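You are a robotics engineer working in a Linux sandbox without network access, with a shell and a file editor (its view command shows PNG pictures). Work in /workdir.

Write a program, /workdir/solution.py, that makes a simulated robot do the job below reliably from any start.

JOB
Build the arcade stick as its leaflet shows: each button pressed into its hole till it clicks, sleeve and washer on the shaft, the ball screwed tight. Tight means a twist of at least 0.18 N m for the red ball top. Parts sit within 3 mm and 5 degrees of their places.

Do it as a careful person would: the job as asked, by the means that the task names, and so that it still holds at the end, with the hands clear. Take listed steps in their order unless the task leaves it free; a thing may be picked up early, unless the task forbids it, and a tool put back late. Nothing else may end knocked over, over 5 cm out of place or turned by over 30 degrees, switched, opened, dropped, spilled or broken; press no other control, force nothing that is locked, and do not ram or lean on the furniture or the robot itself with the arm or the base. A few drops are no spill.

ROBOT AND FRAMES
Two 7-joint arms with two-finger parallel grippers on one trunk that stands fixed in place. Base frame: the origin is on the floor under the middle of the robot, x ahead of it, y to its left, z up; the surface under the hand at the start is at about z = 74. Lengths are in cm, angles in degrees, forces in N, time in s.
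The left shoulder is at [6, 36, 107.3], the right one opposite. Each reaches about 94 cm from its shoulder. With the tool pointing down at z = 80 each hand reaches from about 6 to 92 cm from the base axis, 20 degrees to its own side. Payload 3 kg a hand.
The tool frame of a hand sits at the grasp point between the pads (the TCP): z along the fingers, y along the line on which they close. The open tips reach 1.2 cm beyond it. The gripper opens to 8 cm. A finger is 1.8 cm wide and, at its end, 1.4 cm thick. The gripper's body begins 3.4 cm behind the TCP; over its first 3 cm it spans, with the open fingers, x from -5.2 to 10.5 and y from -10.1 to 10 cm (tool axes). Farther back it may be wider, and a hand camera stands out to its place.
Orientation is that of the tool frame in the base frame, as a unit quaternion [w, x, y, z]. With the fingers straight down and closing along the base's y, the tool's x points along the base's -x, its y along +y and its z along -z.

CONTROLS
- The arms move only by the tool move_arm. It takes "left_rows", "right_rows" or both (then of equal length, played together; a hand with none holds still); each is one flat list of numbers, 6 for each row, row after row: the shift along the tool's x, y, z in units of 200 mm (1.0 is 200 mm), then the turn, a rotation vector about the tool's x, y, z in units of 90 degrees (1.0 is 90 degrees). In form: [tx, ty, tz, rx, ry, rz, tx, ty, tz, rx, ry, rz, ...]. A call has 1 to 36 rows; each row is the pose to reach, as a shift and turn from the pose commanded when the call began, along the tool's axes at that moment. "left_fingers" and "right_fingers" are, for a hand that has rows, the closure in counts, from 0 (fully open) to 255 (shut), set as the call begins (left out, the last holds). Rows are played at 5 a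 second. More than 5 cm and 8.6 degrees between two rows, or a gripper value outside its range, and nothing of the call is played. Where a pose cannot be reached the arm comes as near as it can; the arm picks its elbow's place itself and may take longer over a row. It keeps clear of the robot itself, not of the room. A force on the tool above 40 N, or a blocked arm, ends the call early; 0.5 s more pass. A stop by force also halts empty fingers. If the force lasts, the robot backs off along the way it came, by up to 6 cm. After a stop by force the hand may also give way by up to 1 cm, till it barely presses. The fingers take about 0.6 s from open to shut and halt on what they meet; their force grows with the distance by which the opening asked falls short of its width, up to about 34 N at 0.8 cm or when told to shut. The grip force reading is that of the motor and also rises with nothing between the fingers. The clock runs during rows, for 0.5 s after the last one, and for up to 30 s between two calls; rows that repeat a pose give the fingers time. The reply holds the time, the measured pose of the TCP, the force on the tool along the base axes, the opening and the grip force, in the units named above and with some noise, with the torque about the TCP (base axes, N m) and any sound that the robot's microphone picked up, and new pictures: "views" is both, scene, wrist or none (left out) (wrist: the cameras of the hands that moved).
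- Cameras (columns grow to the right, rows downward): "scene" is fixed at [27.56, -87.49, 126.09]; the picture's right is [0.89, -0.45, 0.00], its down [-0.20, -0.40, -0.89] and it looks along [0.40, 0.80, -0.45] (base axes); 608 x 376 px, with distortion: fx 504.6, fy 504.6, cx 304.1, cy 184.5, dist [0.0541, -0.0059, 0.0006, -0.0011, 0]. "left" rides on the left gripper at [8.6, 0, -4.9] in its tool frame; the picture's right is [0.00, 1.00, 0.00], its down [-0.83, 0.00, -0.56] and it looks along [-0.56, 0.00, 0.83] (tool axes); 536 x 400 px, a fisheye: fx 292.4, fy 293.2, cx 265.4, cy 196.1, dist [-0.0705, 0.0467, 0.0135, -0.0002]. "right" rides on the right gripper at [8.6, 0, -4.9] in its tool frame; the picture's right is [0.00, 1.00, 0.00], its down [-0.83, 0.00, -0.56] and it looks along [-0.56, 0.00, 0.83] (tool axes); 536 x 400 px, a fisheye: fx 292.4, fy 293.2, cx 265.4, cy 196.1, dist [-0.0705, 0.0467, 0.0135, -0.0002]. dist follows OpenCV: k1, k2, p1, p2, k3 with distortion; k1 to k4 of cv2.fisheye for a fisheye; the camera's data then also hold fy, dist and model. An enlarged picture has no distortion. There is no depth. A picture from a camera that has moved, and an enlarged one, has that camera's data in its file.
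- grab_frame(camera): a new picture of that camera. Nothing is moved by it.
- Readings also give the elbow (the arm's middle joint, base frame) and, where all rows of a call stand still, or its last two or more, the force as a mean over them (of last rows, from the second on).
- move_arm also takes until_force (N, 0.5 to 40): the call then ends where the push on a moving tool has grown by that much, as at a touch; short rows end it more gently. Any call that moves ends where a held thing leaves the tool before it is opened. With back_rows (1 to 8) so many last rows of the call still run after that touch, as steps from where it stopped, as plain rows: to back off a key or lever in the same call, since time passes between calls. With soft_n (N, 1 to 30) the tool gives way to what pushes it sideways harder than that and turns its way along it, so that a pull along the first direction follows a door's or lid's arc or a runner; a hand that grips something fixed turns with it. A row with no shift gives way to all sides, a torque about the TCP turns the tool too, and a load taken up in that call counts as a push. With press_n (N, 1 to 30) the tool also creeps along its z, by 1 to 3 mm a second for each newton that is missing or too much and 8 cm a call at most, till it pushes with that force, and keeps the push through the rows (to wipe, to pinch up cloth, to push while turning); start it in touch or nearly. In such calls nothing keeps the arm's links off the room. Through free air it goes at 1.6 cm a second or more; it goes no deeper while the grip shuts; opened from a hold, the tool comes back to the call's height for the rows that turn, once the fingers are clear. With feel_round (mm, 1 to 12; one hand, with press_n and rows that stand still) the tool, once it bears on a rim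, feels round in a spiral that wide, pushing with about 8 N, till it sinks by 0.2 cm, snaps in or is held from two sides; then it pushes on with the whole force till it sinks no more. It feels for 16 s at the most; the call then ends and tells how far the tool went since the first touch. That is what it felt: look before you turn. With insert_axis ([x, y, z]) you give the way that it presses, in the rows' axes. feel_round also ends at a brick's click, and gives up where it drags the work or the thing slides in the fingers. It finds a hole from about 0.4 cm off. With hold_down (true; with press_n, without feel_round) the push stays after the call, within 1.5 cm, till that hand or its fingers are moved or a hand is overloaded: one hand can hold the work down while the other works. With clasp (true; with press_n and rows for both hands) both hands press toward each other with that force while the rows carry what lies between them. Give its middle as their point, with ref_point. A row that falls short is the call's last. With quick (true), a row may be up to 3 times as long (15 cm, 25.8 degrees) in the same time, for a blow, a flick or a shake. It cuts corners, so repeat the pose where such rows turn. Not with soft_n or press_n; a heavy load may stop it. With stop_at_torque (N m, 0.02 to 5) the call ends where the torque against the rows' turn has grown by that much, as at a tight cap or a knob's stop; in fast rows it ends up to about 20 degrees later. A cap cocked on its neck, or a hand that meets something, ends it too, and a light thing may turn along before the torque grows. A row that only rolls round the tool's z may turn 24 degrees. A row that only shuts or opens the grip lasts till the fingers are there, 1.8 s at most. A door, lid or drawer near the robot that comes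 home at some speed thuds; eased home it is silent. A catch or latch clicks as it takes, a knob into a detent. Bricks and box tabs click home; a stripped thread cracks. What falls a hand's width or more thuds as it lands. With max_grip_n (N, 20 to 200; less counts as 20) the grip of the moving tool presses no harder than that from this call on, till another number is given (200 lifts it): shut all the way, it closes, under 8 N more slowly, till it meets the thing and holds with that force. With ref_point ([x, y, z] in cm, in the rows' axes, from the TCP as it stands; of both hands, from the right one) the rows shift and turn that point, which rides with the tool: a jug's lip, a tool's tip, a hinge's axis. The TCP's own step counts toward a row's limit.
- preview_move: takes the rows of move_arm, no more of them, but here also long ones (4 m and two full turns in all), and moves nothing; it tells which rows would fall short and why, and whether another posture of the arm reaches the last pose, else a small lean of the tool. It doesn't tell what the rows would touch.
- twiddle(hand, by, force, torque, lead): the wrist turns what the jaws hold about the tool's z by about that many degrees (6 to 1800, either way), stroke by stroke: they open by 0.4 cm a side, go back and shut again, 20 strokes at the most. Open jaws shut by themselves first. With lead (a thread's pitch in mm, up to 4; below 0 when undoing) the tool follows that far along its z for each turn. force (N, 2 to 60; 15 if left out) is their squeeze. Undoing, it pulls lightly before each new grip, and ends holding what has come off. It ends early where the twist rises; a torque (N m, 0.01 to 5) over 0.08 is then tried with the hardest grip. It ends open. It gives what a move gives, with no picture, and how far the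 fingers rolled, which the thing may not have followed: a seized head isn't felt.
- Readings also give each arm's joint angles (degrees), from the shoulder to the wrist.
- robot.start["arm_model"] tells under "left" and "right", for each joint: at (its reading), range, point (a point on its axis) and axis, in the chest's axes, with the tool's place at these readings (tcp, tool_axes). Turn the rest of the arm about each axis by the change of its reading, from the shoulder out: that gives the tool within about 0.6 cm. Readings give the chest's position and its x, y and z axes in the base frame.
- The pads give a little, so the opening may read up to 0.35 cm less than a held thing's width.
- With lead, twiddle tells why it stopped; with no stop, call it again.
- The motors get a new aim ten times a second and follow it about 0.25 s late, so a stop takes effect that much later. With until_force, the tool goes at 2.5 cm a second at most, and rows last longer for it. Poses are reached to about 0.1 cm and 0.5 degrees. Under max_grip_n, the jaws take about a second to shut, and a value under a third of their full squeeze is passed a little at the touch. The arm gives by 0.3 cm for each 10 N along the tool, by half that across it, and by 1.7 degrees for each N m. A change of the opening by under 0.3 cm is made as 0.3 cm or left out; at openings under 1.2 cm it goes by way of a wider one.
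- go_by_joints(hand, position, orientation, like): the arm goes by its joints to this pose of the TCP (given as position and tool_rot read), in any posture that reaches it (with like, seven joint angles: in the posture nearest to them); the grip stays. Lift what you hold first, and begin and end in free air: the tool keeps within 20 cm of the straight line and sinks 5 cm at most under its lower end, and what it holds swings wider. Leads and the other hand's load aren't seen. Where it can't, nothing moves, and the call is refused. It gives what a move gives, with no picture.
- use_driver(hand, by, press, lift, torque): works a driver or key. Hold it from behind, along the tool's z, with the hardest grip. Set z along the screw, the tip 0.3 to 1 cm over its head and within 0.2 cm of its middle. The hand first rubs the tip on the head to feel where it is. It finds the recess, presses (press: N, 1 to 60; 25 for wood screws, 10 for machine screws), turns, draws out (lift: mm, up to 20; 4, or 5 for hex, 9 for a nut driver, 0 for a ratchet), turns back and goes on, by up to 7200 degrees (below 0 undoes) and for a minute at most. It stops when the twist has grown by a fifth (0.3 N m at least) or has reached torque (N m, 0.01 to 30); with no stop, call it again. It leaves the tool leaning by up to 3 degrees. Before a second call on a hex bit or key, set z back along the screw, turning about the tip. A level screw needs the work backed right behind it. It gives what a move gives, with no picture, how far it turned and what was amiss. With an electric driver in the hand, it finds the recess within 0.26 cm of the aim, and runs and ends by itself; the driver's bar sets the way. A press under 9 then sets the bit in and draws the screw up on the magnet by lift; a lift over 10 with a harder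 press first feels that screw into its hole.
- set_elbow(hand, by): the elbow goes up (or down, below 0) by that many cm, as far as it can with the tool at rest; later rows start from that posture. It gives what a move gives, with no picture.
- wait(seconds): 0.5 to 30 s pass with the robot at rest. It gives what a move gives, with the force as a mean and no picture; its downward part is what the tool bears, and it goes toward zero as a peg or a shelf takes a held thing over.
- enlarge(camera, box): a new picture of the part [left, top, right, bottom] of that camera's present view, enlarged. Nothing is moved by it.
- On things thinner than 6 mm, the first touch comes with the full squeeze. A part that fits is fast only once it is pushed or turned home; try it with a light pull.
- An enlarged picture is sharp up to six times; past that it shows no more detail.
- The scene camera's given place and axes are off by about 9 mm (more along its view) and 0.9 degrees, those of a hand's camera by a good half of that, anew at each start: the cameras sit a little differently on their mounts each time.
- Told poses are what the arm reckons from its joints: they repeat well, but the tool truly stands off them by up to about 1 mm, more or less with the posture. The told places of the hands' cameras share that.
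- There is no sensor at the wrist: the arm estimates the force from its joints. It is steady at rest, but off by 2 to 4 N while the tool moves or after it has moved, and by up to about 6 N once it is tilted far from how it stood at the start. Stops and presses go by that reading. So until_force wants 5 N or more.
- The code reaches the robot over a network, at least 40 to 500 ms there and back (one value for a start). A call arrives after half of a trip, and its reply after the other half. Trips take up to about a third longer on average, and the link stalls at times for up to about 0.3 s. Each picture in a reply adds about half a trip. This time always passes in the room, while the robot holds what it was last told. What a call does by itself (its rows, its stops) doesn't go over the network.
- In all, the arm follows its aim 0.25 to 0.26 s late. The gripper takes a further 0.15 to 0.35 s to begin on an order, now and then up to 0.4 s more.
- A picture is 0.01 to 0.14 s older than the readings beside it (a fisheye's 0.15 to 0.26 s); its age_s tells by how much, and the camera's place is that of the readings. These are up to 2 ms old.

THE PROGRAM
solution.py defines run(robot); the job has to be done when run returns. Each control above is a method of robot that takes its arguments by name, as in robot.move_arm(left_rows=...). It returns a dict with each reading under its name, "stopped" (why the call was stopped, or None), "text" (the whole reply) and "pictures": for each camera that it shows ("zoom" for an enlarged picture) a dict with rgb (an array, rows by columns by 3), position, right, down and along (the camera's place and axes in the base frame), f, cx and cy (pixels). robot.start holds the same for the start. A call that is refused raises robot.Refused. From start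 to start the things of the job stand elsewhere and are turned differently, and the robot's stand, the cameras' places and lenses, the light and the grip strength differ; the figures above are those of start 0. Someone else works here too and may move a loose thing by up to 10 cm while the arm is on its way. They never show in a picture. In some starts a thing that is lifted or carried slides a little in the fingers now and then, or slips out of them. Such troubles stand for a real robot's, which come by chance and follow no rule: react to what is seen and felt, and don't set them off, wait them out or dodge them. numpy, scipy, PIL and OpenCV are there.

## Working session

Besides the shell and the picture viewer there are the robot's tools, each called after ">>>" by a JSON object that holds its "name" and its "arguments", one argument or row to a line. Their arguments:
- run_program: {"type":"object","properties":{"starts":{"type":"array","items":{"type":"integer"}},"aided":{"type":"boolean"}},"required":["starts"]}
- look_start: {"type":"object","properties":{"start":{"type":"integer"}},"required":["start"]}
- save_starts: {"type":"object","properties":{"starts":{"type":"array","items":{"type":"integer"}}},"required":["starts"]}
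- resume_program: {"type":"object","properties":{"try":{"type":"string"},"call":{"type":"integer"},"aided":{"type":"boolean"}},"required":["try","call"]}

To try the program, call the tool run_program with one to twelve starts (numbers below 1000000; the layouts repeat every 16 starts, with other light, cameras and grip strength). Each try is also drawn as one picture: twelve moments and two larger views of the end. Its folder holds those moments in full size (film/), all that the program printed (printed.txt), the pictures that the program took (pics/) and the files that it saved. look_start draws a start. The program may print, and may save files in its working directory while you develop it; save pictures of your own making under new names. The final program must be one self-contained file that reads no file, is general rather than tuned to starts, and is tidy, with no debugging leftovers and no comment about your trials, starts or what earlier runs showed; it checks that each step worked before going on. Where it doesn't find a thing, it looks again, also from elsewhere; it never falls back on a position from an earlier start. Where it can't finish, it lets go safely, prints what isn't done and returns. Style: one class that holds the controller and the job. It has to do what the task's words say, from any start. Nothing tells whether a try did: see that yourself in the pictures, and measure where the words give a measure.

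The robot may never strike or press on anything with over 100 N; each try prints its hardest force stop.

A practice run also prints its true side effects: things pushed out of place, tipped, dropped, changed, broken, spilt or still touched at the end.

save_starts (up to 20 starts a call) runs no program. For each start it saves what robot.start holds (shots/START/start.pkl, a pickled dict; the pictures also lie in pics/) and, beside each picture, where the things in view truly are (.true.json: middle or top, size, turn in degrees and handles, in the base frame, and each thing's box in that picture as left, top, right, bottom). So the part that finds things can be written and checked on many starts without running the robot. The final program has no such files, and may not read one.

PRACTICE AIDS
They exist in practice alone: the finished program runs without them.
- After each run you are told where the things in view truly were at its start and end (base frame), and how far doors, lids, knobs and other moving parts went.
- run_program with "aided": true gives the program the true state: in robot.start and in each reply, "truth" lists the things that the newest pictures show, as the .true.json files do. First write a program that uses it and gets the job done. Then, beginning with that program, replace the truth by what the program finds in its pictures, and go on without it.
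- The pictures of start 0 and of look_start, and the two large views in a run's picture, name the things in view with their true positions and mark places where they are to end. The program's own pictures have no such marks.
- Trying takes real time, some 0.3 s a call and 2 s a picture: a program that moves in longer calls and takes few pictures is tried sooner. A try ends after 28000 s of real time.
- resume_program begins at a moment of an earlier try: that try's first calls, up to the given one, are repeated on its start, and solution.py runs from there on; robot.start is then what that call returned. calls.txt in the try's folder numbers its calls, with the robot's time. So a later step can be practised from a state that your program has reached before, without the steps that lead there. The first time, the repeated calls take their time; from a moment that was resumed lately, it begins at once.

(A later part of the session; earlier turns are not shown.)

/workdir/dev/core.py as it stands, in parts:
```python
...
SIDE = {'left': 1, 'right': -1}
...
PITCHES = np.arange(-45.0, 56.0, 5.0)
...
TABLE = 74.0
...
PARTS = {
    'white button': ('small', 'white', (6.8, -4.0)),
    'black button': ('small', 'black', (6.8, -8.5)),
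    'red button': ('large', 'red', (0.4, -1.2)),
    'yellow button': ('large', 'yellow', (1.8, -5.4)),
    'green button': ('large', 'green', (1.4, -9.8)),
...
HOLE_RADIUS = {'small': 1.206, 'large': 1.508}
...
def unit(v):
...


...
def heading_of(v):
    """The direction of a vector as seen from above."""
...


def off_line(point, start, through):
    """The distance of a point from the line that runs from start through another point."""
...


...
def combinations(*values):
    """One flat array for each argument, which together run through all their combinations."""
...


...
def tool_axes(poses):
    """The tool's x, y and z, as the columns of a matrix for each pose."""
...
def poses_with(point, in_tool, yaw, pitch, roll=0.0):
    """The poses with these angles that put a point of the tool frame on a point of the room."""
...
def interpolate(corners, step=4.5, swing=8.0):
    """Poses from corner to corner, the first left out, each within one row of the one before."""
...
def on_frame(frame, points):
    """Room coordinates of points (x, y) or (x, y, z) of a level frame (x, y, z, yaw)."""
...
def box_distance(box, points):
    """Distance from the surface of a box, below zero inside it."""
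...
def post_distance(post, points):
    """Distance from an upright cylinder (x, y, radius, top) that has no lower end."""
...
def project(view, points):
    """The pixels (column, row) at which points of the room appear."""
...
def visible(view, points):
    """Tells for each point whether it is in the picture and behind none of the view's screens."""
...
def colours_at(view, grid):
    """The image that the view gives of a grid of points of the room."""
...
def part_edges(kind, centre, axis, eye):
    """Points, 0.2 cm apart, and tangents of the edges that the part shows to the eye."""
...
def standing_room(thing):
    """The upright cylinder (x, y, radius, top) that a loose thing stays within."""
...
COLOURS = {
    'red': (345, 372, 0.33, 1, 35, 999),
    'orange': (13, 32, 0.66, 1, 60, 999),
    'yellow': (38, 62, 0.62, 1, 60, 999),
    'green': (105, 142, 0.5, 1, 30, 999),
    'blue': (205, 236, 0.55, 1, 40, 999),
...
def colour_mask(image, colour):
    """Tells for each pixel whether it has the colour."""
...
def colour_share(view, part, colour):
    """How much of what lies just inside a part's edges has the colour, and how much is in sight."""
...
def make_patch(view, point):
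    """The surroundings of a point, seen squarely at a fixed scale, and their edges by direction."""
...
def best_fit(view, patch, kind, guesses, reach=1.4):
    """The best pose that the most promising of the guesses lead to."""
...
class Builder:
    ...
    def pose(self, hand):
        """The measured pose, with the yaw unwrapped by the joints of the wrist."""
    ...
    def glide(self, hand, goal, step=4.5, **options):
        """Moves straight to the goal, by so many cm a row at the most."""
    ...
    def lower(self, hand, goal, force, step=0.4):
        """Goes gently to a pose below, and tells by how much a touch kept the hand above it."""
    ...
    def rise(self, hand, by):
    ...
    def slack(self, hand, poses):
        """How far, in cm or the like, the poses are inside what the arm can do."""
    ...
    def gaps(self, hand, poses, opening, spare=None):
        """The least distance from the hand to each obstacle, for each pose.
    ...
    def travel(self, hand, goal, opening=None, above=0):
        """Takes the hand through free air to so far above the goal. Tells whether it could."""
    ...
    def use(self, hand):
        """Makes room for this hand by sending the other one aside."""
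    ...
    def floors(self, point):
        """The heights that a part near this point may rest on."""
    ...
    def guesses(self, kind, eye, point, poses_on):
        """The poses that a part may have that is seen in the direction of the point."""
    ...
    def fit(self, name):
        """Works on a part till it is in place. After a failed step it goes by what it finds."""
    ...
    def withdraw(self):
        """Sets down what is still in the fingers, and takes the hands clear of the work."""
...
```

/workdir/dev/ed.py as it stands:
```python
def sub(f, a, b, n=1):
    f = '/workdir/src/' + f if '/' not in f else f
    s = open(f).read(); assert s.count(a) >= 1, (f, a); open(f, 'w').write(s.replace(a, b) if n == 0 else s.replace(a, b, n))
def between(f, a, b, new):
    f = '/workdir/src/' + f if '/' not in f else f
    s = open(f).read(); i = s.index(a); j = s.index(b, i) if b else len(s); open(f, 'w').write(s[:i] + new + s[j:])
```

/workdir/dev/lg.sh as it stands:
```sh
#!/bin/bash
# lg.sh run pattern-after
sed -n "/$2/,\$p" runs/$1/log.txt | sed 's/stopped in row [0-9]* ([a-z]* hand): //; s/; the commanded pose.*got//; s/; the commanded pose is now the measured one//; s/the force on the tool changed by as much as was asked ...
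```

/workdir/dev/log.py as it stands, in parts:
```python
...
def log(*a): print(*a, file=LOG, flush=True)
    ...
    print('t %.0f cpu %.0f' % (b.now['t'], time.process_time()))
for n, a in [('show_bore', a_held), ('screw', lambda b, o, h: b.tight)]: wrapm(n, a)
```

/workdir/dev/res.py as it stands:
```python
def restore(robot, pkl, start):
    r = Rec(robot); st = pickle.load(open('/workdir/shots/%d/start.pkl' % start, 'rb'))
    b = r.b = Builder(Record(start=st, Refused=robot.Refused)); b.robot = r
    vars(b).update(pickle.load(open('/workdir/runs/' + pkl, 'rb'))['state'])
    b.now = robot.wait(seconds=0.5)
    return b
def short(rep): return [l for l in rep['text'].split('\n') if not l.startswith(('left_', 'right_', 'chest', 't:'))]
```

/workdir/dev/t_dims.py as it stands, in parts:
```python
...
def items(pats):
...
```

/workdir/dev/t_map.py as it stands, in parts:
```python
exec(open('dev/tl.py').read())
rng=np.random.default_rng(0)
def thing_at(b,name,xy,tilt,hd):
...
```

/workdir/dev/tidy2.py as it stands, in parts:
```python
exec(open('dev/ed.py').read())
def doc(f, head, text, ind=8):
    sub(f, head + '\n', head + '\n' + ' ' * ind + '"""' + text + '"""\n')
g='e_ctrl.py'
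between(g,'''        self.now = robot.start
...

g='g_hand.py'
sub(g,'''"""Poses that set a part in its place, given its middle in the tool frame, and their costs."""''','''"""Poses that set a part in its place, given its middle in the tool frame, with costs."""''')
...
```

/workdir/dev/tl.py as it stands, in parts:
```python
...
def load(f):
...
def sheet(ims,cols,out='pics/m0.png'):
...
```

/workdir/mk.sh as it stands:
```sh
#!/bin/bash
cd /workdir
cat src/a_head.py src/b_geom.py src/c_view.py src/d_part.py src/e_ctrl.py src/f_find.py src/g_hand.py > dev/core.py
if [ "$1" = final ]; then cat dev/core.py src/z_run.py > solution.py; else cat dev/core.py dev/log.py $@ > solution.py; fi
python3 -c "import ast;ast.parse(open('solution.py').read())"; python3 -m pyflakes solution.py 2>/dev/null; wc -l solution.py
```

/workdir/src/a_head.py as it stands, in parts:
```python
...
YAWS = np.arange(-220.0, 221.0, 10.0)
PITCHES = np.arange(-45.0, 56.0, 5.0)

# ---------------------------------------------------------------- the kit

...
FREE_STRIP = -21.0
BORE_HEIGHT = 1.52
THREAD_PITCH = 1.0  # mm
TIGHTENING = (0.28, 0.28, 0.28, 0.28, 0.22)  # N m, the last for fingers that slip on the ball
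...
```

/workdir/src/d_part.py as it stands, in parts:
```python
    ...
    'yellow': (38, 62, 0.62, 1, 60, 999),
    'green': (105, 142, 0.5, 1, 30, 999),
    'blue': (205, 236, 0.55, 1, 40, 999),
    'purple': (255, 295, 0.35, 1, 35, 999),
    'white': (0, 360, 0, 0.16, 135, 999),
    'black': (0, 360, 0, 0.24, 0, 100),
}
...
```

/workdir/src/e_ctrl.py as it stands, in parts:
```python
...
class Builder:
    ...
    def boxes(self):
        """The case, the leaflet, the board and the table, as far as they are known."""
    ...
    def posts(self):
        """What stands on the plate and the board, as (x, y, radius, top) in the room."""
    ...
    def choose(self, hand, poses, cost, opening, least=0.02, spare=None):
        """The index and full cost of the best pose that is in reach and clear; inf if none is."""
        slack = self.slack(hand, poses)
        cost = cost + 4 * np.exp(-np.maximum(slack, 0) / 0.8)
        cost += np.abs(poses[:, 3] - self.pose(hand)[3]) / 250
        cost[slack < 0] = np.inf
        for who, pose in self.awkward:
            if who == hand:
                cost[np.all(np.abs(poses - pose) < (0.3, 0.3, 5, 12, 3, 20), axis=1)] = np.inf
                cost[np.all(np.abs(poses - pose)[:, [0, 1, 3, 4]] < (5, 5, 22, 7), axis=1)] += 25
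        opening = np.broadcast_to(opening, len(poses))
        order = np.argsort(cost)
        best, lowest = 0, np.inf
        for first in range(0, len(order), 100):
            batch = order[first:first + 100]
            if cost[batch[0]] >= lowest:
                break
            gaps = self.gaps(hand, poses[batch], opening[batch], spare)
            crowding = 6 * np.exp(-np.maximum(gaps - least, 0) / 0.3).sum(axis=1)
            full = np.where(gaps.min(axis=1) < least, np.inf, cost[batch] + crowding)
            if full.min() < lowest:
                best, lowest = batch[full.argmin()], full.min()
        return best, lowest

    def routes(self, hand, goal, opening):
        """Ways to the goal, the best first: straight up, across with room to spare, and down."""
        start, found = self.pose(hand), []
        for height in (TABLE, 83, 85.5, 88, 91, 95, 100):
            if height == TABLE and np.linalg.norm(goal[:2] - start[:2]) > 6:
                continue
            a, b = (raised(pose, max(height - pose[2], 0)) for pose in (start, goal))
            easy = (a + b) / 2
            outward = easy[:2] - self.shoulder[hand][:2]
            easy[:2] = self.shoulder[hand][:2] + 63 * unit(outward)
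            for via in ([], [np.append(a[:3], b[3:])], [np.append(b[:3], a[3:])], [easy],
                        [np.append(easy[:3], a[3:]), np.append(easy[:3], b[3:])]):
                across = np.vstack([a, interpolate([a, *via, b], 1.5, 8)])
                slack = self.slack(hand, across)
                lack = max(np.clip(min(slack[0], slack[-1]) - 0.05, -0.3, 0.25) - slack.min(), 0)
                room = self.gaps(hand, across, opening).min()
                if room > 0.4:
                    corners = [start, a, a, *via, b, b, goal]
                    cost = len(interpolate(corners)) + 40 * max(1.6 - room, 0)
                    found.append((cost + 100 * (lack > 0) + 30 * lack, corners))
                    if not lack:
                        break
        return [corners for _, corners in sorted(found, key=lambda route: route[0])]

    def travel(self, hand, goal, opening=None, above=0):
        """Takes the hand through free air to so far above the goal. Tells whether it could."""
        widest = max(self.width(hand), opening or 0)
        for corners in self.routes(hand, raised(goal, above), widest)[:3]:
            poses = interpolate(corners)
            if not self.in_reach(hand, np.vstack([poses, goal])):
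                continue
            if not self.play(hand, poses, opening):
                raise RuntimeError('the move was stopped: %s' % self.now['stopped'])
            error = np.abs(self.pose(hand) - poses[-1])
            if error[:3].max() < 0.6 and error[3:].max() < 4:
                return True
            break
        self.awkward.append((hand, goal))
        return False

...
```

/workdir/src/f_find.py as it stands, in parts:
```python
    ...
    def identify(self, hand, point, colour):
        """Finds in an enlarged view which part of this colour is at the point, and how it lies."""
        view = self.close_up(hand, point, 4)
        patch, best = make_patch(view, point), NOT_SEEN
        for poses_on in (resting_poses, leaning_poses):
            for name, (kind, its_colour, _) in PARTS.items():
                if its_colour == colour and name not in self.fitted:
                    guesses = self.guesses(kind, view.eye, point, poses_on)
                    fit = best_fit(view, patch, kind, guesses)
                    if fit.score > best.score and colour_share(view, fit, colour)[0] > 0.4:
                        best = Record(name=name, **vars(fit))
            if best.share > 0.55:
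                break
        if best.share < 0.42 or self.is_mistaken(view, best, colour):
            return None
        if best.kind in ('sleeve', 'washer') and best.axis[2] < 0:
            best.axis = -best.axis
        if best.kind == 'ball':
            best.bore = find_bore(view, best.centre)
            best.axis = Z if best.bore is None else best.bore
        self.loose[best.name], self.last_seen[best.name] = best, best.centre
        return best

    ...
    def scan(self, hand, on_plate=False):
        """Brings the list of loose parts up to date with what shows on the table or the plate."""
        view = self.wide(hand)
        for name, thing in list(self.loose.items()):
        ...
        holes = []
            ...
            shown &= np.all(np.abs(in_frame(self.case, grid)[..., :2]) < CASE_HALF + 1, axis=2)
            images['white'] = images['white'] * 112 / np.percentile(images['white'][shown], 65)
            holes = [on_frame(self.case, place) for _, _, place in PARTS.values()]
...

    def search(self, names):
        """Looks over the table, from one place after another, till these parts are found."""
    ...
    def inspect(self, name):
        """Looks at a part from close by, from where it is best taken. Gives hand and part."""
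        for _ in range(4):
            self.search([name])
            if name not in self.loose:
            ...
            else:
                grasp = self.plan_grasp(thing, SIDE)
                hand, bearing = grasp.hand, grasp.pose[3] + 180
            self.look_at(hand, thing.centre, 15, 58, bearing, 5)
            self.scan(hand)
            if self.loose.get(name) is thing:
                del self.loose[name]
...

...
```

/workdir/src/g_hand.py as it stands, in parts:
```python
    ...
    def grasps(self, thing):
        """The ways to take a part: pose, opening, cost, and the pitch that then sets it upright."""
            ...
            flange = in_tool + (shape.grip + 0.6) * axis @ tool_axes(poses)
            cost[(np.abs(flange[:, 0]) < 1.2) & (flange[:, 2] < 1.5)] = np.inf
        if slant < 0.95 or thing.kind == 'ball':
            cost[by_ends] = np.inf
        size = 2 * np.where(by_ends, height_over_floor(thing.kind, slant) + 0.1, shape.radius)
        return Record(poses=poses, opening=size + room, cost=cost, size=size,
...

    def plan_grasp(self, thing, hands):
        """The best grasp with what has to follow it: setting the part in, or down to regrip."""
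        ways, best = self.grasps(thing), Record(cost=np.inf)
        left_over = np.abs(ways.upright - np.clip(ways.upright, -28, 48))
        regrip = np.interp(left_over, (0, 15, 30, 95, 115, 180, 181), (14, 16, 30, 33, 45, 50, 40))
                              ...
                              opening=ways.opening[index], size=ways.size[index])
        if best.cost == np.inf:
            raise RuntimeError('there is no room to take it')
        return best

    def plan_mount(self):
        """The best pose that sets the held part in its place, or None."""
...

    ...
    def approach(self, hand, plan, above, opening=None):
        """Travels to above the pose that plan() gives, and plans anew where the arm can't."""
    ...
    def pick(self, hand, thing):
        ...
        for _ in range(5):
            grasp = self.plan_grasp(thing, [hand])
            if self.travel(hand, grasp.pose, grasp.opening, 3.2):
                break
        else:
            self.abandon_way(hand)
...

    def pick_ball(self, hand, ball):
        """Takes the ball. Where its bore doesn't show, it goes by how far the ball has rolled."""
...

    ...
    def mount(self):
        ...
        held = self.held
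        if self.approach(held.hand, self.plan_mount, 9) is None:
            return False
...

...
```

```bash
cd /workdir && python3 - <<'E'
exec(open('dev/ed.py').read())
sub('e_ctrl.py','''            poses = interpolate(corners)
            if not self.in_reach''','''            poses = interpolate(corners, 3.0 if self.held else 4.5)
            if not self.in_reach''')
g='g_hand.py'
sub(g,'''        ways, best = self.grasps(thing), Record(cost=np.inf)
''','''        ways, best = self.grasps(thing), NO_PLAN
''')
sub(g,'''        if best.cost == np.inf:
            raise RuntimeError('there is no room to take it')
        return best

''','''        return best

    def plan_nudge(self, thing):
        """The best push for a part that can't be taken: toward the open at an end of the case."""
        x, y, radius, top = standing_room(thing)
        heading, yaw, pitch, below = combinations(
            self.case[3] + np.arange(0, 360, 22.5), np.arange(-180, 181, 15), PITCHES, (0.5, 1.0))
        ways = np.stack([np.cos(np.radians(heading)), np.sin(np.radians(heading)), 0 * yaw], axis=1)
        ahead = thing.centre + NUDGE * ways
        in_open = on_frame(self.case, [(3, -27), (3, 27)])
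        cost = np.linalg.norm(ahead[:, None, :2] - in_open[:, :2], axis=2).min(axis=1)
        cost += (pitch / 30) ** 2 - below
        for post in self.posts() + [standing_room(t) for t in self.loose.values() if t is not thing]:
            cost += 5 * (post_distance(post, ahead) < radius)
        for box in self.boxes()[:3]:
            low = ahead - (thing.centre[2] - self.floors(thing.centre)[-1] - 0.9) * Z
            cost += 10 * (box_distance(box, low) < 0.6)
        tips = np.append((x, y), 0) + np.maximum(top - below, TABLE + 0.3)[:, None] * Z
        starts = poses_with(tips - (radius + 2.1) * ways, 1.2 * Z, yaw, pitch)
        ends = poses_with(tips - (radius + 1.1 - NUDGE) * ways, 1.2 * Z, yaw, pitch)
        best = NO_PLAN
        for hand in SIDE:
            index, lowest = self.choose(hand, starts, cost, 0, spare=thing, onward=ends)
            if lowest < best.cost:
                best = Record(hand=hand, cost=lowest, pose=starts[index], end=ends[index])
        return best

''')
E
grep -n "def choose" -A26 src/e_ctrl.py | head -5
```

```text
157:    def choose(self, hand, poses, cost, opening, least=0.02, spare=None):
158-        """The index and full cost of the best pose that is in reach and clear; inf if none is."""
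159-        slack = self.slack(hand, poses)
160-        cost = cost + 4 * np.exp(-np.maximum(slack, 0) / 0.8)
161-        cost += np.abs(poses[:, 3] - self.pose(hand)[3]) / 250
```

```bash
cd /workdir && python3 - <<'E'
exec(open('dev/ed.py').read())
g='g_hand.py'
between(g,'    def plan_nudge','    def plan_mount(self)','''    def plan_nudge(self, thing):
        """The best push for a part that can't be taken: toward the open at an end of the case."""
        x, y, radius, top = standing_room(thing)
        heading, yaw, pitch, below = combinations(
            self.case[3] + np.arange(0, 360, 45), range(-180, 181, 30), PITCHES[3:-5], (0.5, 1))
        ways = np.stack([np.cos(np.radians(heading)), np.sin(np.radians(heading)), 0 * yaw], axis=1)
        ahead = thing.centre + NUDGE * ways
        in_open = on_frame(self.case, [(3, -27), (3, 27)])
        cost = np.linalg.norm(ahead[:, None, :2] - in_open[:, :2], axis=2).min(axis=1)
        cost += (pitch / 30) ** 2 - 2 * below
        for box in self.boxes()[:3]:
            cost += 12 * (box_distance(box, ahead) < 0.6)
        for post in self.posts() + list(map(standing_room, self.loose.values())):
            cost += 6 * (post_distance(post, ahead) < radius - 0.5)
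        tips = np.stack(np.broadcast_arrays(x, y, top - below), axis=1)
        starts = poses_with(tips - (radius + 2) * ways, 1.2 * Z, yaw, pitch)
        ends = poses_with(tips + (NUDGE - radius - 0.8) * ways, 1.2 * Z, yaw, pitch)
        best = NO_PLAN
        for hand in SIDE:
            free = (self.slack(hand, ends) > 0) & (self.gaps(hand, ends, 0, thing).min(axis=1) > 0)
            index, lowest = self.choose(hand, starts, np.where(free, cost, np.inf), 0)
            if lowest < best.cost:
                best = Record(hand=hand, cost=lowest, pose=starts[index], end=ends[index])
        return best

''')
sub(g,'''            grasp = self.plan_grasp(thing, [hand])
            if self.travel''','''            grasp = self.plan_grasp(thing, [hand])
            if grasp is NO_PLAN:
                raise RuntimeError('the %s hand has no room to take it' % hand)
            if self.travel''')
sub(g,'''    def pick_ball(self''','''    def nudge(self, thing):
        """Pushes a part along with the shut fingers, and leaves it to be looked for anew."""
        push = self.plan_nudge(thing)
        if push is not NO_PLAN:
            self.use(push.hand)
            if not self.travel(push.hand, push.pose, 0, 3):
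                return
            if self.lower(push.hand, push.pose, 8) < 0.3:
                self.glide(push.hand, push.end, 0.3, until_force=8)
            self.rise(push.hand, 3)
        del self.loose[thing.name]
        if push is NO_PLAN:
            raise RuntimeError('there is no room to take it')

    def pick_ball(self''')
sub('f_find.py','''        for _ in range(4):
            self.search([name])''','''        for _ in range(6):
            self.search([name])''')
sub('f_find.py','''                grasp = self.plan_grasp(thing, SIDE)
''','''                grasp = self.plan_grasp(thing, SIDE)
                if grasp is NO_PLAN:
                    self.nudge(thing)
                    continue
''')
sub('a_head.py','''BORE_HEIGHT = 1.52
''','''NUDGE = 5.0  # how far a part is pushed at a time that lies where it can't be taken
BORE_HEIGHT = 1.52
''')
sub('a_head.py','''PITCHES = np.arange(-45.0, 56.0, 5.0)
''','''PITCHES = np.arange(-45.0, 56.0, 5.0)
NO_PLAN = Record(cost=np.inf)
''')
sub(g,'self.approach(held.hand, self.plan_mount, 9)','self.approach(held.hand, self.plan_mount, 4)')
s=open('dev/log.py').read()
s=s.replace("[('show_bore', a_held),","[('plan_nudge', lambda b, o, t: o), ('show_bore', a_held),")
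open('dev/log.py','w').write(s)
E
./mk.sh; cat > dev/t_map2.py <<'E'
exec(open('dev/t_map.py').read().split("if __name__")[0])
for run in sys.argv[1:]:
    d,b,v=load(sorted(glob.glob('runs/%s/p*has_moved*.pkl'%run))[0]); b.loose={}; b.held=None
    print(run,b.case,b.leaflet.frame)
    for name,tilt in [('white button',83),('red button',83)]:
        rows=[]
        for dx in (13.2,15.5):
            s=''
            for dy in range(-18,19,6):
                th=thing_at(b,name,b.case[:2]+(dx,dy),tilt,rng.uniform(0,360)); b.loose={name:th}
                p=b.plan_nudge(th)
                s+='X' if p is NO_PLAN else '^q<zvc>e'[int(round(heading_of(p.end-p.pose)/45))%8]
            rows.append(s)
        print('  %-13s %3d'%(name,tilt),' '.join(rows),flush=True)
E
time (python3 dev/t_map2.py 028_start101 024_start41 > /tmp/a.txt & python3 dev/t_map2.py 024_start40 024_start47 > /tmp/b.txt; wait); cat /tmp/a.txt /tmp/b.txt
```

```text
1833 solution.py
028_start101 [71.97 -4.07 80.2  -0.11] [90.41 -3.78 74.    0.89]
  white button   83 >>>XXX< ><XXXXz
  red button     83 >>>XX<< c>XXXX<
024_start41 [67.   -4.1  80.2  -0.12] [83.72 -7.45 74.    3.88]
  white button   83 >>><<<< >>>XX><
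  red button     83 >>><<<< >>><X<<
024_start40 [76.91  5.99 80.2   0.07] [93.89  6.1  74.   -2.93]
  white button   83 XXXXXXX XXXXXXX
  red button     83 XXXXXX< XXXXXXX
024_start47 [72.08  5.95 80.2   0.2 ] [87.17  7.85 74.    5.2 ]
  white button   83 >XXXX<< XXXXXXX
  red button     83 ><X><<< <XXXXXX
real	1m5.370s
user	1m56.499s
sys	0m6.620s
```

```bash
cd /workdir && python3 - <<'E'
exec(open('dev/ed.py').read())
g='g_hand.py'
between(g,'    def plan_nudge','    def plan_mount(self)','''    def plan_nudge(self, thing):
        """The best push for a part that can't be taken: toward the open at an end of the case.

        It is made with the shut fingers, or with one of the open fingers, which reaches deeper.
        """
        x, y, radius, top = standing_room(thing)
        heading, yaw, pitch, roll, below, opening = combinations(
            self.case[3] + np.arange(0, 360, 45), (-180, -90, -15, 0, 15, 90, 180), PITCHES[3:-5],
            range(-30, 31, 10), (0.6, 1.1), (0, 8))
        ways = np.stack([np.cos(np.radians(heading)), np.sin(np.radians(heading)), 0 * yaw], axis=1)
        ahead = thing.centre + NUDGE * ways
        in_open = on_frame(self.case, [(3, -27), (3, 27)])
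        cost = np.linalg.norm(ahead[:, None, :2] - in_open[:, :2], axis=2).min(axis=1)
        cost += (pitch / 30) ** 2 + (roll / 20) ** 2 - 2 * below + opening / 8
        for box in self.boxes()[:3]:
            cost += 12 * (box_distance(box, ahead) < 0.6)
        for post in self.posts() + list(map(standing_room, self.loose.values())):
            cost += 6 * (post_distance(post, ahead) < radius - 0.5)
        behind = np.stack(np.broadcast_arrays(x, y, top - below), axis=1) - (radius + 1.8) * ways
        tips = 1.2 * Z - (0.59 * opening * np.copysign(1, roll))[:, None] * Y
        poses, best = poses_with(behind, tips, yaw, pitch, roll), NO_PLAN
        for hand in SIDE:
            index, lowest = self.choose(hand, poses, cost, opening)
            if lowest < best.cost:
                end = poses[index] + np.pad((NUDGE + 1) * ways[index], (0, 3))
                best = Record(hand=hand, cost=lowest, pose=poses[index], end=end,
                              opening=opening[index])
        return best

''')
sub(g,'push.pose, 0, 3)','push.pose, push.opening, 3)')
E
./mk.sh; python3 - <<'E'
exec(open('/workdir/dev/core.py').read())
print(tool_axes(np.array([0,0,0,0,0,20.]))@(0,-4.7,0))
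E
sed -i "s/%8\]/%8]+('' if p is NO_PLAN else 'o' if p.opening else ' ')/; s/s+='X'/s+='X '/" dev/t_map2.py
time (python3 dev/t_map2.py 028_start101 024_start41 > /tmp/a.txt & python3 dev/t_map2.py 024_start40 024_start47 > /tmp/b.txt; wait); cat /tmp/a.txt /tmp/b.txt
```

```text
1837 solution.py
[ 0.         -4.41655532 -1.60749467]
028_start101 [71.97 -4.07 80.2  -0.11] [90.41 -3.78 74.    0.89]
  white button   83 >o>o>o<o<o<o<o >o>o>o<o>o>o<o
  red button     83 >o>o>o<o<o<o<o cococo<o<o>o<o
024_start41 [67.   -4.1  80.2  -0.12] [83.72 -7.45 74.    3.88]
  white button   83 >o>o>o<o<o<o<o >o>o>o<o<o>o<o
  red button     83 >o>o>o<o<o<o<o >o>o>o<o<o<o<o
024_start40 [76.91  5.99 80.2   0.07] [93.89  6.1  74.   -2.93]
  white button   83 <o<oX X >o>o<o <oX X X eo>o<o
  red button     83 <o< X X >o<o<o <oq X X ^ >o<o
024_start47 [72.08  5.95 80.2   0.2 ] [87.17  7.85 74.    5.2 ]
  white button   83 >o>o>o>o<o<o<o >o<oeoeoqoqoqo
  red button     83 >o>o>o>o<o<o<o >o<o>o>oqoqoqo
real	0m16.429s
user	0m31.902s
sys	0m0.285s
```

```bash
cd /workdir && ls runs/028_start101/p03*; cat > dev/x.py <<'E'
def run(robot):
    b = restore(robot, '028_start101/p033_track_case_w.pkl', 101 % 16 + 48)
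    b.robot.start = pickle.load(open('/workdir/shots/53/start.pkl', 'rb'))
    try: b.fit('white button'); b.fit('black button')
    except Exception as e: print(traceback.format_exc()[-600:])
    b.withdraw()
E
./mk.sh dev/res.py dev/x.py
```

```text
runs/028_start101/p030_has_moved_z.pkl
runs/028_start101/p031_scan_w.pkl
runs/028_start101/p032_identify_z.pkl
runs/028_start101/p033_track_case_w.pkl
runs/028_start101/p034_scan_w.pkl
1850 solution.py
```

>>> {"name": "resume_program", "arguments": {
  "try": "028_start101",
  "call": 86,
  "aided": true
}}

```text
start 101: the program ran to its end; ended at 371 s after 160 calls; force stops 0; side effects: none; picture: runs/029_start101/film.png
truly, at the start (base frame, cm): shaft sleeve middle [78.1, 30.3, 75.4], turned -165.0 degrees; red dust washer middle [71.5, 24.0, 76.5], turned -90.0 degrees; red arcade button middle [61.0, -32.9, 76.5], turned 87.0 degrees; yellow arcade button middle [55.9, -29.6, 75.3], turned -71.0 degrees; green arcade button middle [69.1, -39.5, 75.3], turned 102.0 degrees; blue arcade button middle [86.3, -36.0, 75.6], turned -81.0 degrees; orange arcade button middle [58.4, -1.2, 75.3], turned -23.0 degrees; purple arcade button middle [75.6, -31.2, 76.5], turned 90.0 degrees; white arcade button middle [85.6, 10.0, 75.3], turned 167.0 degrees; black arcade button middle [58.2, 18.0, 75.3], turned 5.0 degrees; red ball top middle [54.2, 25.0, 75.7], turned 5.0 degrees; arcade stick case middle [72.0, -4.0, 79.5], turned -90.0 degrees; arcade stick board middle [72.0, -4.0, 75.4], turned -90.0 degrees
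truly, at the end (base frame, cm): shaft sleeve middle [78.1, 30.3, 75.4], turned -165.0 degrees; red dust washer middle [71.5, 24.0, 76.5], turned -90.0 degrees; red arcade button middle [61.0, -32.9, 76.5], turned 87.0 degrees; yellow arcade button middle [55.9, -29.6, 75.3], turned -71.0 degrees; green arcade button middle [69.1, -39.5, 75.3], turned 102.0 degrees; blue arcade button middle [86.3, -36.0, 75.6], turned -81.0 degrees; orange arcade button middle [58.4, -1.2, 75.3], turned -23.0 degrees; purple arcade button middle [75.6, -31.2, 76.5], turned 90.0 degrees; white arcade button middle [86.4, -15.0, 75.3], turned -102.0 degrees; black arcade button middle [58.2, 18.0, 75.3], turned 5.0 degrees; red ball top middle [54.2, 25.0, 75.7], turned 5.0 degrees
white button: the fingers missed it
white button: the fingers missed it
white button: the right hand has no room to take it
white button: the fingers missed it
white button: the fingers missed it
white button: the fingers missed it
white button: the fingers missed it
white button: the fingers missed it
Traceback (most recent call last):
  File "solution.py", line 1848, in run
    try: b.fit('white button'); b.fit('black button')
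         ~~~~~^^^^^^^^^^^^^^^^
  File "solution.py", line 1813, in g
    try: out = f(self, *a, **k)
               ~^^^^^^^^^^^^^^^
  File "solution.py", line 1733, in fit
    raise RuntimeError('the %s could not be fitted' % name)
RuntimeError: the white button could not be fitted
```

```bash
cd /workdir && dev/lg.sh 029_start101 "." 70 230
```

```text
138 #0 p-1 plan_nudge namespace(hand='right', cost=np.float64(25.53783243706067), pose=array([ 84.3 ,  -8.96,  78.16, 180.  ,  15.  ,  10.  ]), end=array([ 84.29, -14.96,  78.16, 180.  ,  15.  ,  10.  ]), opening=np.float64(8.0))
144 #3 p-1 lower right goal [ 84.3   -8.96  78.16 180.    15.    10.  ] short -0.02 F [-0.2  0.3 -0.1]
154 #9 p1 identify white button [ 85.32 -10.3   75.3 ] share 0.78 score 71 tilt 83 hd -12 ERR [-0.18 -0.1   0.  ] tilt 83/83
154 #9 p1 plan_nudge namespace(hand='right', cost=np.float64(22.077822909372667), pose=array([ 84.8 , -11.14,  78.16, 180.  ,  15.  ,  10.  ]), end=array([ 84.79, -17.14,  78.16, 180.  ,  15.  ,  10.  ]), opening=np.float64(8.0))
161 #12 p1 lower right goal [ 84.8  -11.14  78.16 180.    15.    10.  ] short -0.03 F [-0.3  0.8  1.2]
170 #18 p3 identify white button [ 85.42 -13.42  75.3 ] share 0.78 score 71 tilt 83 hd -13 ERR [-0.18 -0.12  0.  ] tilt 83/83
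176 #22 p5 identify white button [ 85.51 -13.37  75.34] share 0.78 score 71 tilt 83 hd -13 ERR [-0.09 -0.07  0.04] tilt 83/83
180 #25 p6 has_moved False
183 #26 p6 lower right goal [ 85.44 -13.35  76.87 166.74  10.     0.  ] short -0.02 F [ 1.  -0.5 -1.9]
187 #28 pick raised RuntimeError('the fingers missed it')
192 #33 p8 identify white button [ 85.33 -14.27  75.37] share 0.77 score 68 tilt 83 hd -16 ERR [-0.17 -0.07  0.07] tilt 83/83
197 #36 p9 has_moved False
200 #37 p9 lower right goal [ 85.72 -14.38  76.85 163.68  10.     0.  ] short 0.00 F [ 3.4 -0.6 -0.7]
205 #39 pick raised RuntimeError('the fingers missed it')
210 #44 p11 identify white button [ 85.62 -13.27  75.34] share 0.78 score 69 tilt 83 hd -11 ERR [-0.08 -0.07  0.04] tilt 83/83
210 #44 pick raised RuntimeError('the right hand has no room to take it')
213 #45 p11 plan_nudge namespace(hand='right', cost=np.float64(18.720602951749754), pose=array([ 85.11, -14.12,  78.2 , 180.  ,  15.  ,  10.  ]), end=array([ 85.1 , -20.12,  78.2 , 180.  ,  15.  ,  10.  ]), opening=np.float64(8.0)
220 #48 p11 lower right goal [ 85.11 -14.12  78.2  180.    15.    10.  ] short 0.02 F [ 1.1 -0.6  0. ]
229 #54 p13 identify white button [ 85.85 -15.05  75.31] share 0.77 score 71 tilt 83 hd -5 ERR [-0.15 -0.05  0.01] tilt 83/83
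233 #58 p15 identify white button [ 85.92 -15.05  75.34] share 0.78 score 71 tilt 83 hd -6 ERR [-0.08 -0.05  0.04] tilt 83/83
237 #61 p16 has_moved False
240 #62 p16 lower right goal [ 85.86 -15.05  76.86 174.41  10.     0.  ] short 0.01 F [ 1.1 -2.4  1. ]
245 #64 pick raised RuntimeError('the fingers missed it')
250 #69 p18 identify white button [ 85.63 -16.17  75.35] share 0.79 score 71 tilt 83 hd -17 ERR [-0.17 -0.07  0.05] tilt 83/83
254 #72 p19 has_moved False
257 #73 p19 lower right goal [ 86.01 -16.29  76.82 163.17  10.     0.  ] short -0.01 F [ 2.8 -1.1  1.3]
262 #75 pick raised RuntimeError('the fingers missed it')
267 #80 p21 identify white none at [ 85.63 -16.17  75.35]
271 #84 p23 identify white button [ 85.19 -16.96  75.31] share 0.79 score 75 tilt 83 hd -24 ERR [-0.21 -0.06  0.01] tilt 83/83
275 #88 p25 identify white none at [ 85.19 -16.96  75.31]
279 #92 p27 identify white button [ 85.22 -16.96  75.3 ] share 0.79 score 75 tilt 83 hd -24 ERR [-0.18 -0.06 -0.  ] tilt 83/83
284 #96 p29 identify white button [ 85.29 -16.93  75.32] share 0.74 score 64 tilt 84 hd -24 ERR [-0.11 -0.03  0.02] tilt 84/83
288 #99 p30 has_moved False
291 #100 p30 lower right goal [ 86.08 -17.29  76.75 155.52  10.     0.  ] short 0.02 F [ 1.1 -0.1  0.9]
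296 #102 pick raised RuntimeError('the fingers missed it')
301 #107 p32 identify white none at [ 85.29 -16.93  75.32]
305 #111 p34 identify white button [ 85.18 -17.1   75.3 ] share 0.80 score 75 tilt 83 hd -22 ERR [-0.22  0.   -0.  ] tilt 83/83
309 #115 p36 identify white none at [ 85.18 -17.1   75.3 ]
314 #119 p38 identify white button [ 85.16 -17.12  75.3 ] share 0.78 score 74 tilt 83 hd -22 ERR [-0.24 -0.02 -0.  ] tilt 83/83
318 #123 p40 identify white none at [ 85.16 -17.12  75.3 ]
322 #127 p42 identify white button [ 85.2  -17.11  75.29] share 0.79 score 75 tilt 83 hd -22 ERR [-0.2  -0.01 -0.01] tilt 83/83
327 #131 p44 identify white none at [ 85.2  -17.11  75.29]
331 #135 p46 identify white button [ 85.17 -17.11  75.3 ] share 0.79 score 75 tilt 83 hd -23 ERR [-0.23 -0.01 -0.  ] tilt 83/83
336 #139 p48 identify white button [ 85.25 -17.11  75.33] share 0.74 score 64 tilt 84 hd -23 ERR [-0.15 -0.01  0.03] tilt 84/83
340 #142 p49 has_moved False
343 #143 p49 lower right goal [ 86.04 -17.45  76.76 157.37  10.     0.  ] short -0.03 F [ 0.7 -0.1  1.5]
348 #145 pick raised RuntimeError('the fingers missed it')
353 #150 p51 identify white button [ 85.55 -16.67  75.33] share 0.75 score 65 tilt 83 hd -21 ERR [-0.15 -0.07  0.03] tilt 83/83
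357 #153 p52 has_moved False
360 #154 p52 lower right goal [ 85.92 -16.81  76.8  158.68  10.     0.  ] short -0.02 F [ 2.6  1.3 -0.4]
364 #156 pick raised RuntimeError('the fingers missed it')
366 #157 fit raised RuntimeError('the white button could not be fitted')
```

```bash
cd /workdir && cat > dev/t_v.py <<'E'
exec(open('dev/tl.py').read())
ims=[]
for f in sys.argv[1:]:
    for g in glob.glob(f):
        d,b,v=load(g); im=d['pic']['rgb'][...,:3]; im=cv2.resize(im,(int(300*im.shape[1]/im.shape[0]),300)); 
        im=np.pad(im,((0,0),(0,402-im.shape[1]),(0,0))); cv2.putText(im,g.split('/')[-1][:18],(2,14),0,0.5,(255,255,0)); ims.append(im); print(g,b.pose(d['hand']))
sheet(ims,3)
E
python3 dev/t_v.py 'runs/029_start101/p02[1458]*' 'runs/029_start101/p029*' 'runs/029_start101/p032*'
```

```text
runs/029_start101/p021_identify_z.pkl [ 86.29 -16.51  81.25 159.74  14.89  -0.33]
runs/029_start101/p028_scan_w.pkl [ 86.02 -17.2   81.18 159.87  15.13  -0.24]
runs/029_start101/p025_identify_z.pkl [ 85.82 -17.16  81.16 160.06  14.73   0.21]
runs/029_start101/p024_scan_w.pkl [ 85.82 -17.16  81.16 160.06  14.73   0.21]
runs/029_start101/p029_identify_z.pkl [ 86.02 -17.2   81.18 159.87  15.13  -0.24]
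runs/029_start101/p032_identify_z.pkl [ 85.95 -17.14  81.17 159.88  15.04  -0.1 ]
```

View /workdir/pics/m0.png

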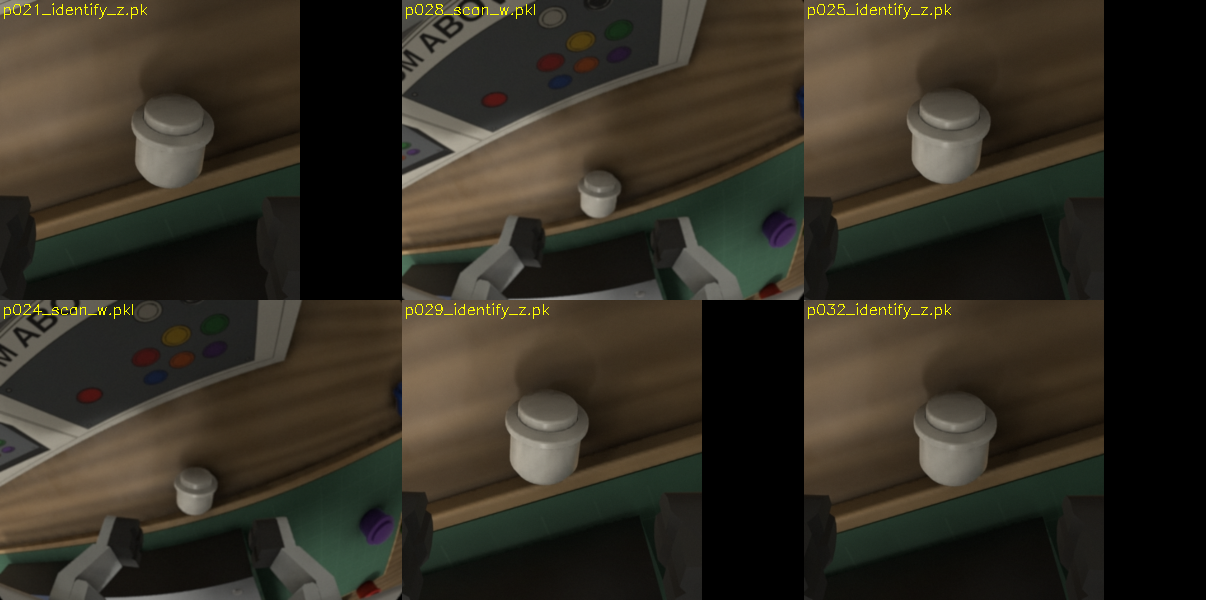

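```bash
cd /workdir && cat > dev/t_c.py <<'E'
exec(open('dev/tl.py').read())
def stats(f,name):
    d,b,v=load(f); t=d['T'].get(name)
    if t is None: return
    c=np.array(t['centre']); kind=PARTS[name][0]
    if np.linalg.norm(project(v,c)-np.array(v.image.shape[1::-1])/2)>0.25*v.image.shape[0]: return
    fit=best_fit(v,make_patch(v,c),kind,b.guesses(kind,v.eye,c,resting_poses))
    if fit.share<0.4: return
    pts=part_edges(kind,fit.centre,fit.axis,v.eye)[0]; pts=fit.centre+0.75*(pts-fit.centre)
    im=colours_at(v,pts[None])[0]; val=im.max(1); sat=np.ptp(im,axis=1)/np.maximum(val,45)
    print(f[5:30],'share %.2f col %.2f'%(fit.share,colour_share(v,fit,PARTS[name][1])[0]),'val',np.percentile(val,[10,50,90]).round(),'sat',np.percentile(sat,[50,90]))
for f in sorted(glob.glob('runs/029_start101/p0[23]*identify*')): stats(f,'white button')
E
python3 dev/t_c.py
```

```text
029_start101/p021_identif share 0.74 col 0.35 val [ 94. 123. 180.] sat [0.15 0.19]
029_start101/p023_identif share 0.79 col 0.84 val [148. 195. 257.] sat [0.11 0.17]
029_start101/p025_identif share 0.73 col 0.39 val [ 98. 129. 194.] sat [0.14 0.19]
029_start101/p027_identif share 0.79 col 0.81 val [133. 179. 238.] sat [0.11 0.17]
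029_start101/p029_identif share 0.74 col 0.46 val [105. 137. 207.] sat [0.14 0.19]
029_start101/p032_identif share 0.72 col 0.33 val [ 92. 123. 181.] sat [0.14 0.19]
029_start101/p034_identif share 0.80 col 0.82 val [133. 176. 237.] sat [0.11 0.17]
029_start101/p036_identif share 0.73 col 0.36 val [ 93. 123. 184.] sat [0.14 0.19]
029_start101/p038_identif share 0.78 col 0.84 val [138. 185. 247.] sat [0.11 0.17]
```

```bash
cd /workdir && cat > dev/t_c.py <<'E'
exec(open('dev/tl.py').read())
out={}
for f in sorted(glob.glob(sys.argv[1]+'/p*identify*')):
    d,b,v=load(f)
    if d['args'] is None: continue
    col=d['args'][-1]; pt=d['args'][1]
    for name,t in d['T'].items():
        c=np.array(t['centre']); kind=PARTS[name][0]
        if PARTS[name][1]!=col or name in b.fitted or off_line(c,v.eye,pt)>1.5: continue
        fit=best_fit(v,make_patch(v,c),kind,b.guesses(kind,v.eye,c,resting_poses))
        if fit.share<0.3: out.setdefault(name,[]).append((0,fit.share,f)); continue
        out.setdefault(name,[]).append((colour_share(v,fit,col)[0],fit.share,f))
for n,r in out.items():
    a=np.array([x[:2] for x in r]); print('%-14s n %3d colour'%(n,len(r)),np.sort(a[:,0])[:4],'share',np.sort(a[:,1])[:4],min(r)[2][5:])
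E
python3 dev/t_c.py 'runs/028*' > /tmp/a.txt & python3 dev/t_c.py 'runs/024*' > /tmp/b.txt; wait; cat /tmp/a.txt /tmp/b.txt
```

```text
washer         n  36 colour [0.79 0.8  0.8  0.8 ] share [0.77 0.77 0.78 0.78] 028_start34/p110_identify_z.pkl
white button   n  42 colour [0.6  0.62 0.65 0.66] share [0.66 0.73 0.74 0.75] 028_start34/p016_identify_z.pkl
black button   n  38 colour [0.48 0.51 0.53 0.55] share [0.6  0.63 0.64 0.65] 028_start105/p015_identify_z.pkl
sleeve         n  36 colour [0.53 0.55 0.59 0.65] share [0.68 0.73 0.75 0.76] 028_start100/p014_identify_z.pkl
ball           n  84 colour [0.94 1.   1.   1.  ] share [0.67 0.74 0.74 0.76] 028_start107/p113_identify_z.pkl
red button     n  39 colour [0.94 0.95 0.96 0.96] share [0.74 0.75 0.76 0.78] 028_start109/p041_identify_z.pkl
orange button  n  35 colour [0.61 0.72 0.74 0.75] share [0.74 0.75 0.78 0.79] 028_start103/p075_identify_z.pkl
yellow button  n  34 colour [0.74 0.78 0.79 0.8 ] share [0.78 0.79 0.8  0.8 ] 028_start41/p061_identify_z.pkl
green button   n  35 colour [0.41 0.42 0.43 0.43] share [0.71 0.72 0.75 0.75] 028_start107/p064_identify_z.pkl
purple button  n  40 colour [0.49 0.55 0.73 0.75] share [0.65 0.69 0.71 0.72] 028_start34/p087_identify_z.pkl
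blue button    n  34 colour [0.55 0.61 0.62 0.64] share [0.7  0.75 0.76 0.76] 028_start103/p063_identify_z.pkl
orange button  n  38 colour [0.57 0.67 0.72 0.72] share [0.75 0.76 0.77 0.78] 024_start52/p073_identify_z.pkl
black button   n  40 colour [0.5  0.5  0.54 0.56] share [0.53 0.61 0.63 0.65] 024_start41/p034_identify_z.pkl
ball           n  82 colour [0.89 0.91 1.   1.  ] share [0.64 0.65 0.79 0.8 ] 024_start39/p011_identify_z.pkl
washer         n  38 colour [0.   0.47 0.55 0.77] share [0.29 0.36 0.38 0.5 ] 024_start51/p101_identify_z.pkl
sleeve         n  32 colour [0.52 0.58 0.65 0.67] share [0.53 0.57 0.77 0.77] 024_start51/p015_identify_z.pkl
purple button  n  33 colour [0.71 0.72 0.73 0.75] share [0.68 0.7  0.71 0.73] 024_start33/p087_identify_z.pkl
white button   n  39 colour [0.55 0.57 0.64 0.66] share [0.7  0.75 0.75 0.75] 024_start34/p016_identify_z.pkl
green button   n  34 colour [0.4  0.41 0.42 0.43] share [0.7  0.73 0.74 0.74] 024_start33/p062_identify_z.pkl
blue button    n  35 colour [0.59 0.62 0.63 0.64] share [0.54 0.67 0.71 0.75] 024_start39/p063_identify_z.pkl
red button     n  37 colour [0.95 0.95 0.96 0.97] share [0.61 0.63 0.75 0.76] 024_start46/p053_identify_z.pkl
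yellow button  n  36 colour [0.74 0.75 0.8  0.81] share [0.74 0.76 0.77 0.77] 024_start46/p060_identify_z.pkl
```

```bash
cd /workdir && cat > dev/t_c2.py <<'E'
exec(open('dev/tl.py').read())
out=[]
for f in sorted(glob.glob(sys.argv[1]+'/p*identify*')):
    d,b,v=load(f)
    if d['args'] is None: continue
    col=d['args'][-1]; pt=d['args'][1]
    for name,t in d['T'].items():
        c=np.array(t['centre']); kind=PARTS[name][0]
        if PARTS[name][1]!=col or name in b.fitted or off_line(c,v.eye,pt)>1.5: continue
        fit=best_fit(v,make_patch(v,c),kind,b.guesses(kind,v.eye,c,resting_poses))
        if fit.share<0.45: continue
        pts=part_edges(kind,fit.centre,fit.axis,v.eye)[0]; pts=fit.centre+0.75*(pts-fit.centre)
        out.append((name,col,colours_at(v,pts[visible(v,pts)][None]),f))
pickle.dump(out,open(sys.argv[2],'wb'))
E
python3 dev/t_c2.py 'runs/02[89]*' dev/c1.pkl & python3 dev/t_c2.py 'runs/02[14]*' dev/c2.pkl; wait
cat > dev/t_c3.py <<'E'
exec(open('dev/tl.py').read())
D=pickle.load(open('dev/c1.pkl','rb'))+pickle.load(open('dev/c2.pkl','rb'))
for col in COLOURS:
    ims=[x[2] for x in D if x[1]==col]
    H=[];S=[];V=[]
    for im in ims:
        h,_,v=cv2.split(cv2.cvtColor(im,cv2.COLOR_RGB2HSV)); s=np.ptp(im,axis=2)/np.maximum(v,45)
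        H.append(np.median((h+30)%360-30));S.append(np.median(s));V.append(np.median(v))
    p=[0,5,50,95,100]
    print('%-7s'%col,'H',np.percentile(H,p).round(),'S',np.percentile(S,p),'V',np.percentile(V,p).round(),'own min %.2f'%min(colour_mask(im,col).mean() for im in ims),
      {c:round(float(max(colour_mask(im,c).mean() for im in ims)),2) for c in COLOURS if c!=col and max(colour_mask(im,c).mean() for im in ims)>0.04})
E
python3 dev/t_c3.py
```

```text
red     H [2. 3. 3. 5. 8.] S [0.51 0.7  0.82 0.86 0.9 ] V [101. 126. 177. 237. 303.] own min 0.75 {'orange': 0.06, 'black': 0.17}
orange  H [20. 21. 23. 25. 25.] S [0.71 0.75 0.83 0.88 0.91] V [118. 152. 226. 268. 300.] own min 0.57 {}
yellow  H [43. 44. 45. 46. 47.] S [0.73 0.76 0.84 0.89 0.91] V [125. 158. 215. 261. 271.] own min 0.74 {}
green   H [123. 124. 126. 129. 130.] S [0.45 0.46 0.55 0.62 0.63] V [ 69.  89. 119. 148. 168.] own min 0.30 {'white': 0.05}
blue    H [219. 220. 221. 223. 223.] S [0.57 0.6  0.68 0.74 0.76] V [ 92. 110. 158. 202. 224.] own min 0.55 {}
purple  H [271. 272. 273. 276. 287.] S [0.46 0.48 0.53 0.6  0.63] V [ 60.  87. 146. 176. 199.] own min 0.49 {'white': 0.47}
white   H [31. 34. 39. 41. 63.] S [0.07 0.09 0.11 0.14 0.16] V [120. 131. 214. 261. 327.] own min 0.33 {'black': 0.21}
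black   H [ 14.  21.  31. 170. 220.] S [0.02 0.03 0.06 0.2  0.25] V [19. 27. 43. 69. 81.] own min 0.48 {'white': 0.18}
```

```bash
cd /workdir && cat > dev/t_c4.py <<'E'
exec(open('dev/tl.py').read())
R=[]
for f in sorted(glob.glob('runs/02[48]*/p*scan*'))[::9]:
    d,b,v=load(f)
    g=on_frame(b.board,np.stack(combinations(np.arange(-9.5,9.6,0.5),np.r_[-31:-16:0.5,16:31:0.5]),1))
    ok=visible(v,g)&(np.linalg.norm(g-v.eye,axis=1)<35)
    for t in d['T'].values(): ok&=np.linalg.norm(np.cross(np.array(t['centre'])-v.eye,unit(g-v.eye)),axis=1)>3
    if ok.sum()<150: continue
    im=colours_at(v,g[ok][None]); h,_,val=cv2.split(cv2.cvtColor(im,cv2.COLOR_RGB2HSV)); s=np.ptp(im,axis=2)/np.maximum(val,45)
    R.append([np.percentile(h,5),np.median(h),np.median(s),np.percentile(s,95),np.median(val),colour_mask(im,'green').mean(),((h>108)&(h<135)&(s>0.38)&(val>30)).mean(),((h>108)&(h<138)&(s>0.42)&(val>30)).mean()])
R=np.array(R); print(len(R)); print(np.percentile(R,[0,5,50,95,100],axis=0))
D=pickle.load(open('dev/c1.pkl','rb'))+pickle.load(open('dev/c2.pkl','rb'))
for lim in [(108,135,0.38),(108,138,0.42)]:
    COLOURS['green']=(*lim,1,30,999); print(lim,np.sort([colour_mask(x[2],'green').mean() for x in D if x[1]=='green'])[:5])
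for c,lim in [('white',(0,360,0,0.22,110,999)),('black',(0,360,0,0.3,0,100)),('purple',(255,295,0.28,1,35,999)),('blue',(205,236,0.45,1,40,999))]:
    COLOURS[c]=lim; print(c,np.sort([colour_mask(x[2],c).mean() for x in D if x[1]==c])[:5],'others',np.sort([colour_mask(x[2],c).mean() for x in D if x[1]!=c])[-4:])
E
python3 dev/t_c4.py
```

```text
65
[[ 66.76 138.37   0.29   0.3   64.99   0.     0.     0.  ]
 [135.29 139.92   0.3    0.31  81.98   0.     0.     0.  ]
 [139.6  142.08   0.32   0.33 101.95   0.     0.     0.  ]
 [141.92 144.28   0.33   0.35 127.89   0.     0.     0.  ]
 [143.19 144.99   0.34   0.38 145.84   0.     0.     0.  ]]
(108, 135, 0.38) [0.55 0.62 0.62 0.62 0.62]
(108, 138, 0.42) [0.48 0.55 0.55 0.55 0.56]
white [0.68 0.69 0.7  0.71 0.72] others [0.27 0.28 0.45 0.48]
black [0.56 0.56 0.56 0.56 0.58] others [0.19 0.19 0.21 0.21]
purple [0.5  0.55 0.76 0.83 0.83] others [0. 0. 0. 0.]
blue [0.73 0.74 0.74 0.74 0.74] others [0. 0. 0. 0.]
```

```bash
cd /workdir && python3 - <<'E'
exec(open('dev/ed.py').read())
g='d_part.py'
sub(g,"'green': (105, 142, 0.5,","'green': (108, 135, 0.39,")
sub(g,"'blue': (205, 236, 0.55,","'blue': (205, 236, 0.48,")
sub(g,"'purple': (255, 295, 0.35,","'purple': (255, 295, 0.3,")
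sub(g,"'white': (0, 360, 0, 0.16, 135,","'white': (0, 360, 0, 0.2, 120,")
sub(g,"'black': (0, 360, 0, 0.24,","'black': (0, 360, 0, 0.26,")
sub('f_find.py',"images['white'] * 112 /","images['white'] * 100 /")
sub('f_find.py',"colour_share(view, fit, colour)[0] > 0.4:","colour_share(view, fit, colour)[0] > 0.33:")
g='g_hand.py'
sub(g,'''            cost[(np.abs(flange[:, 0]) < 1.2) & (flange[:, 2] < 1.5)] = np.inf
''','''            cost[(np.abs(flange[:, 0]) < 1.2) & (flange[:, 2] < 1.5)] = np.inf
        if thing.kind in HOLE_RADIUS and axis[2] < 0.7:
            cost[depth > np.where(by_ends | (axis[2] < -0.5), 1.35, 0.95)] = np.inf
''')
sub(g,'(NUDGE + 1) * ways[index]','(NUDGE + 2) * ways[index]')
E
./mk.sh dev/res.py dev/x.py
```

```text
1852 solution.py
```

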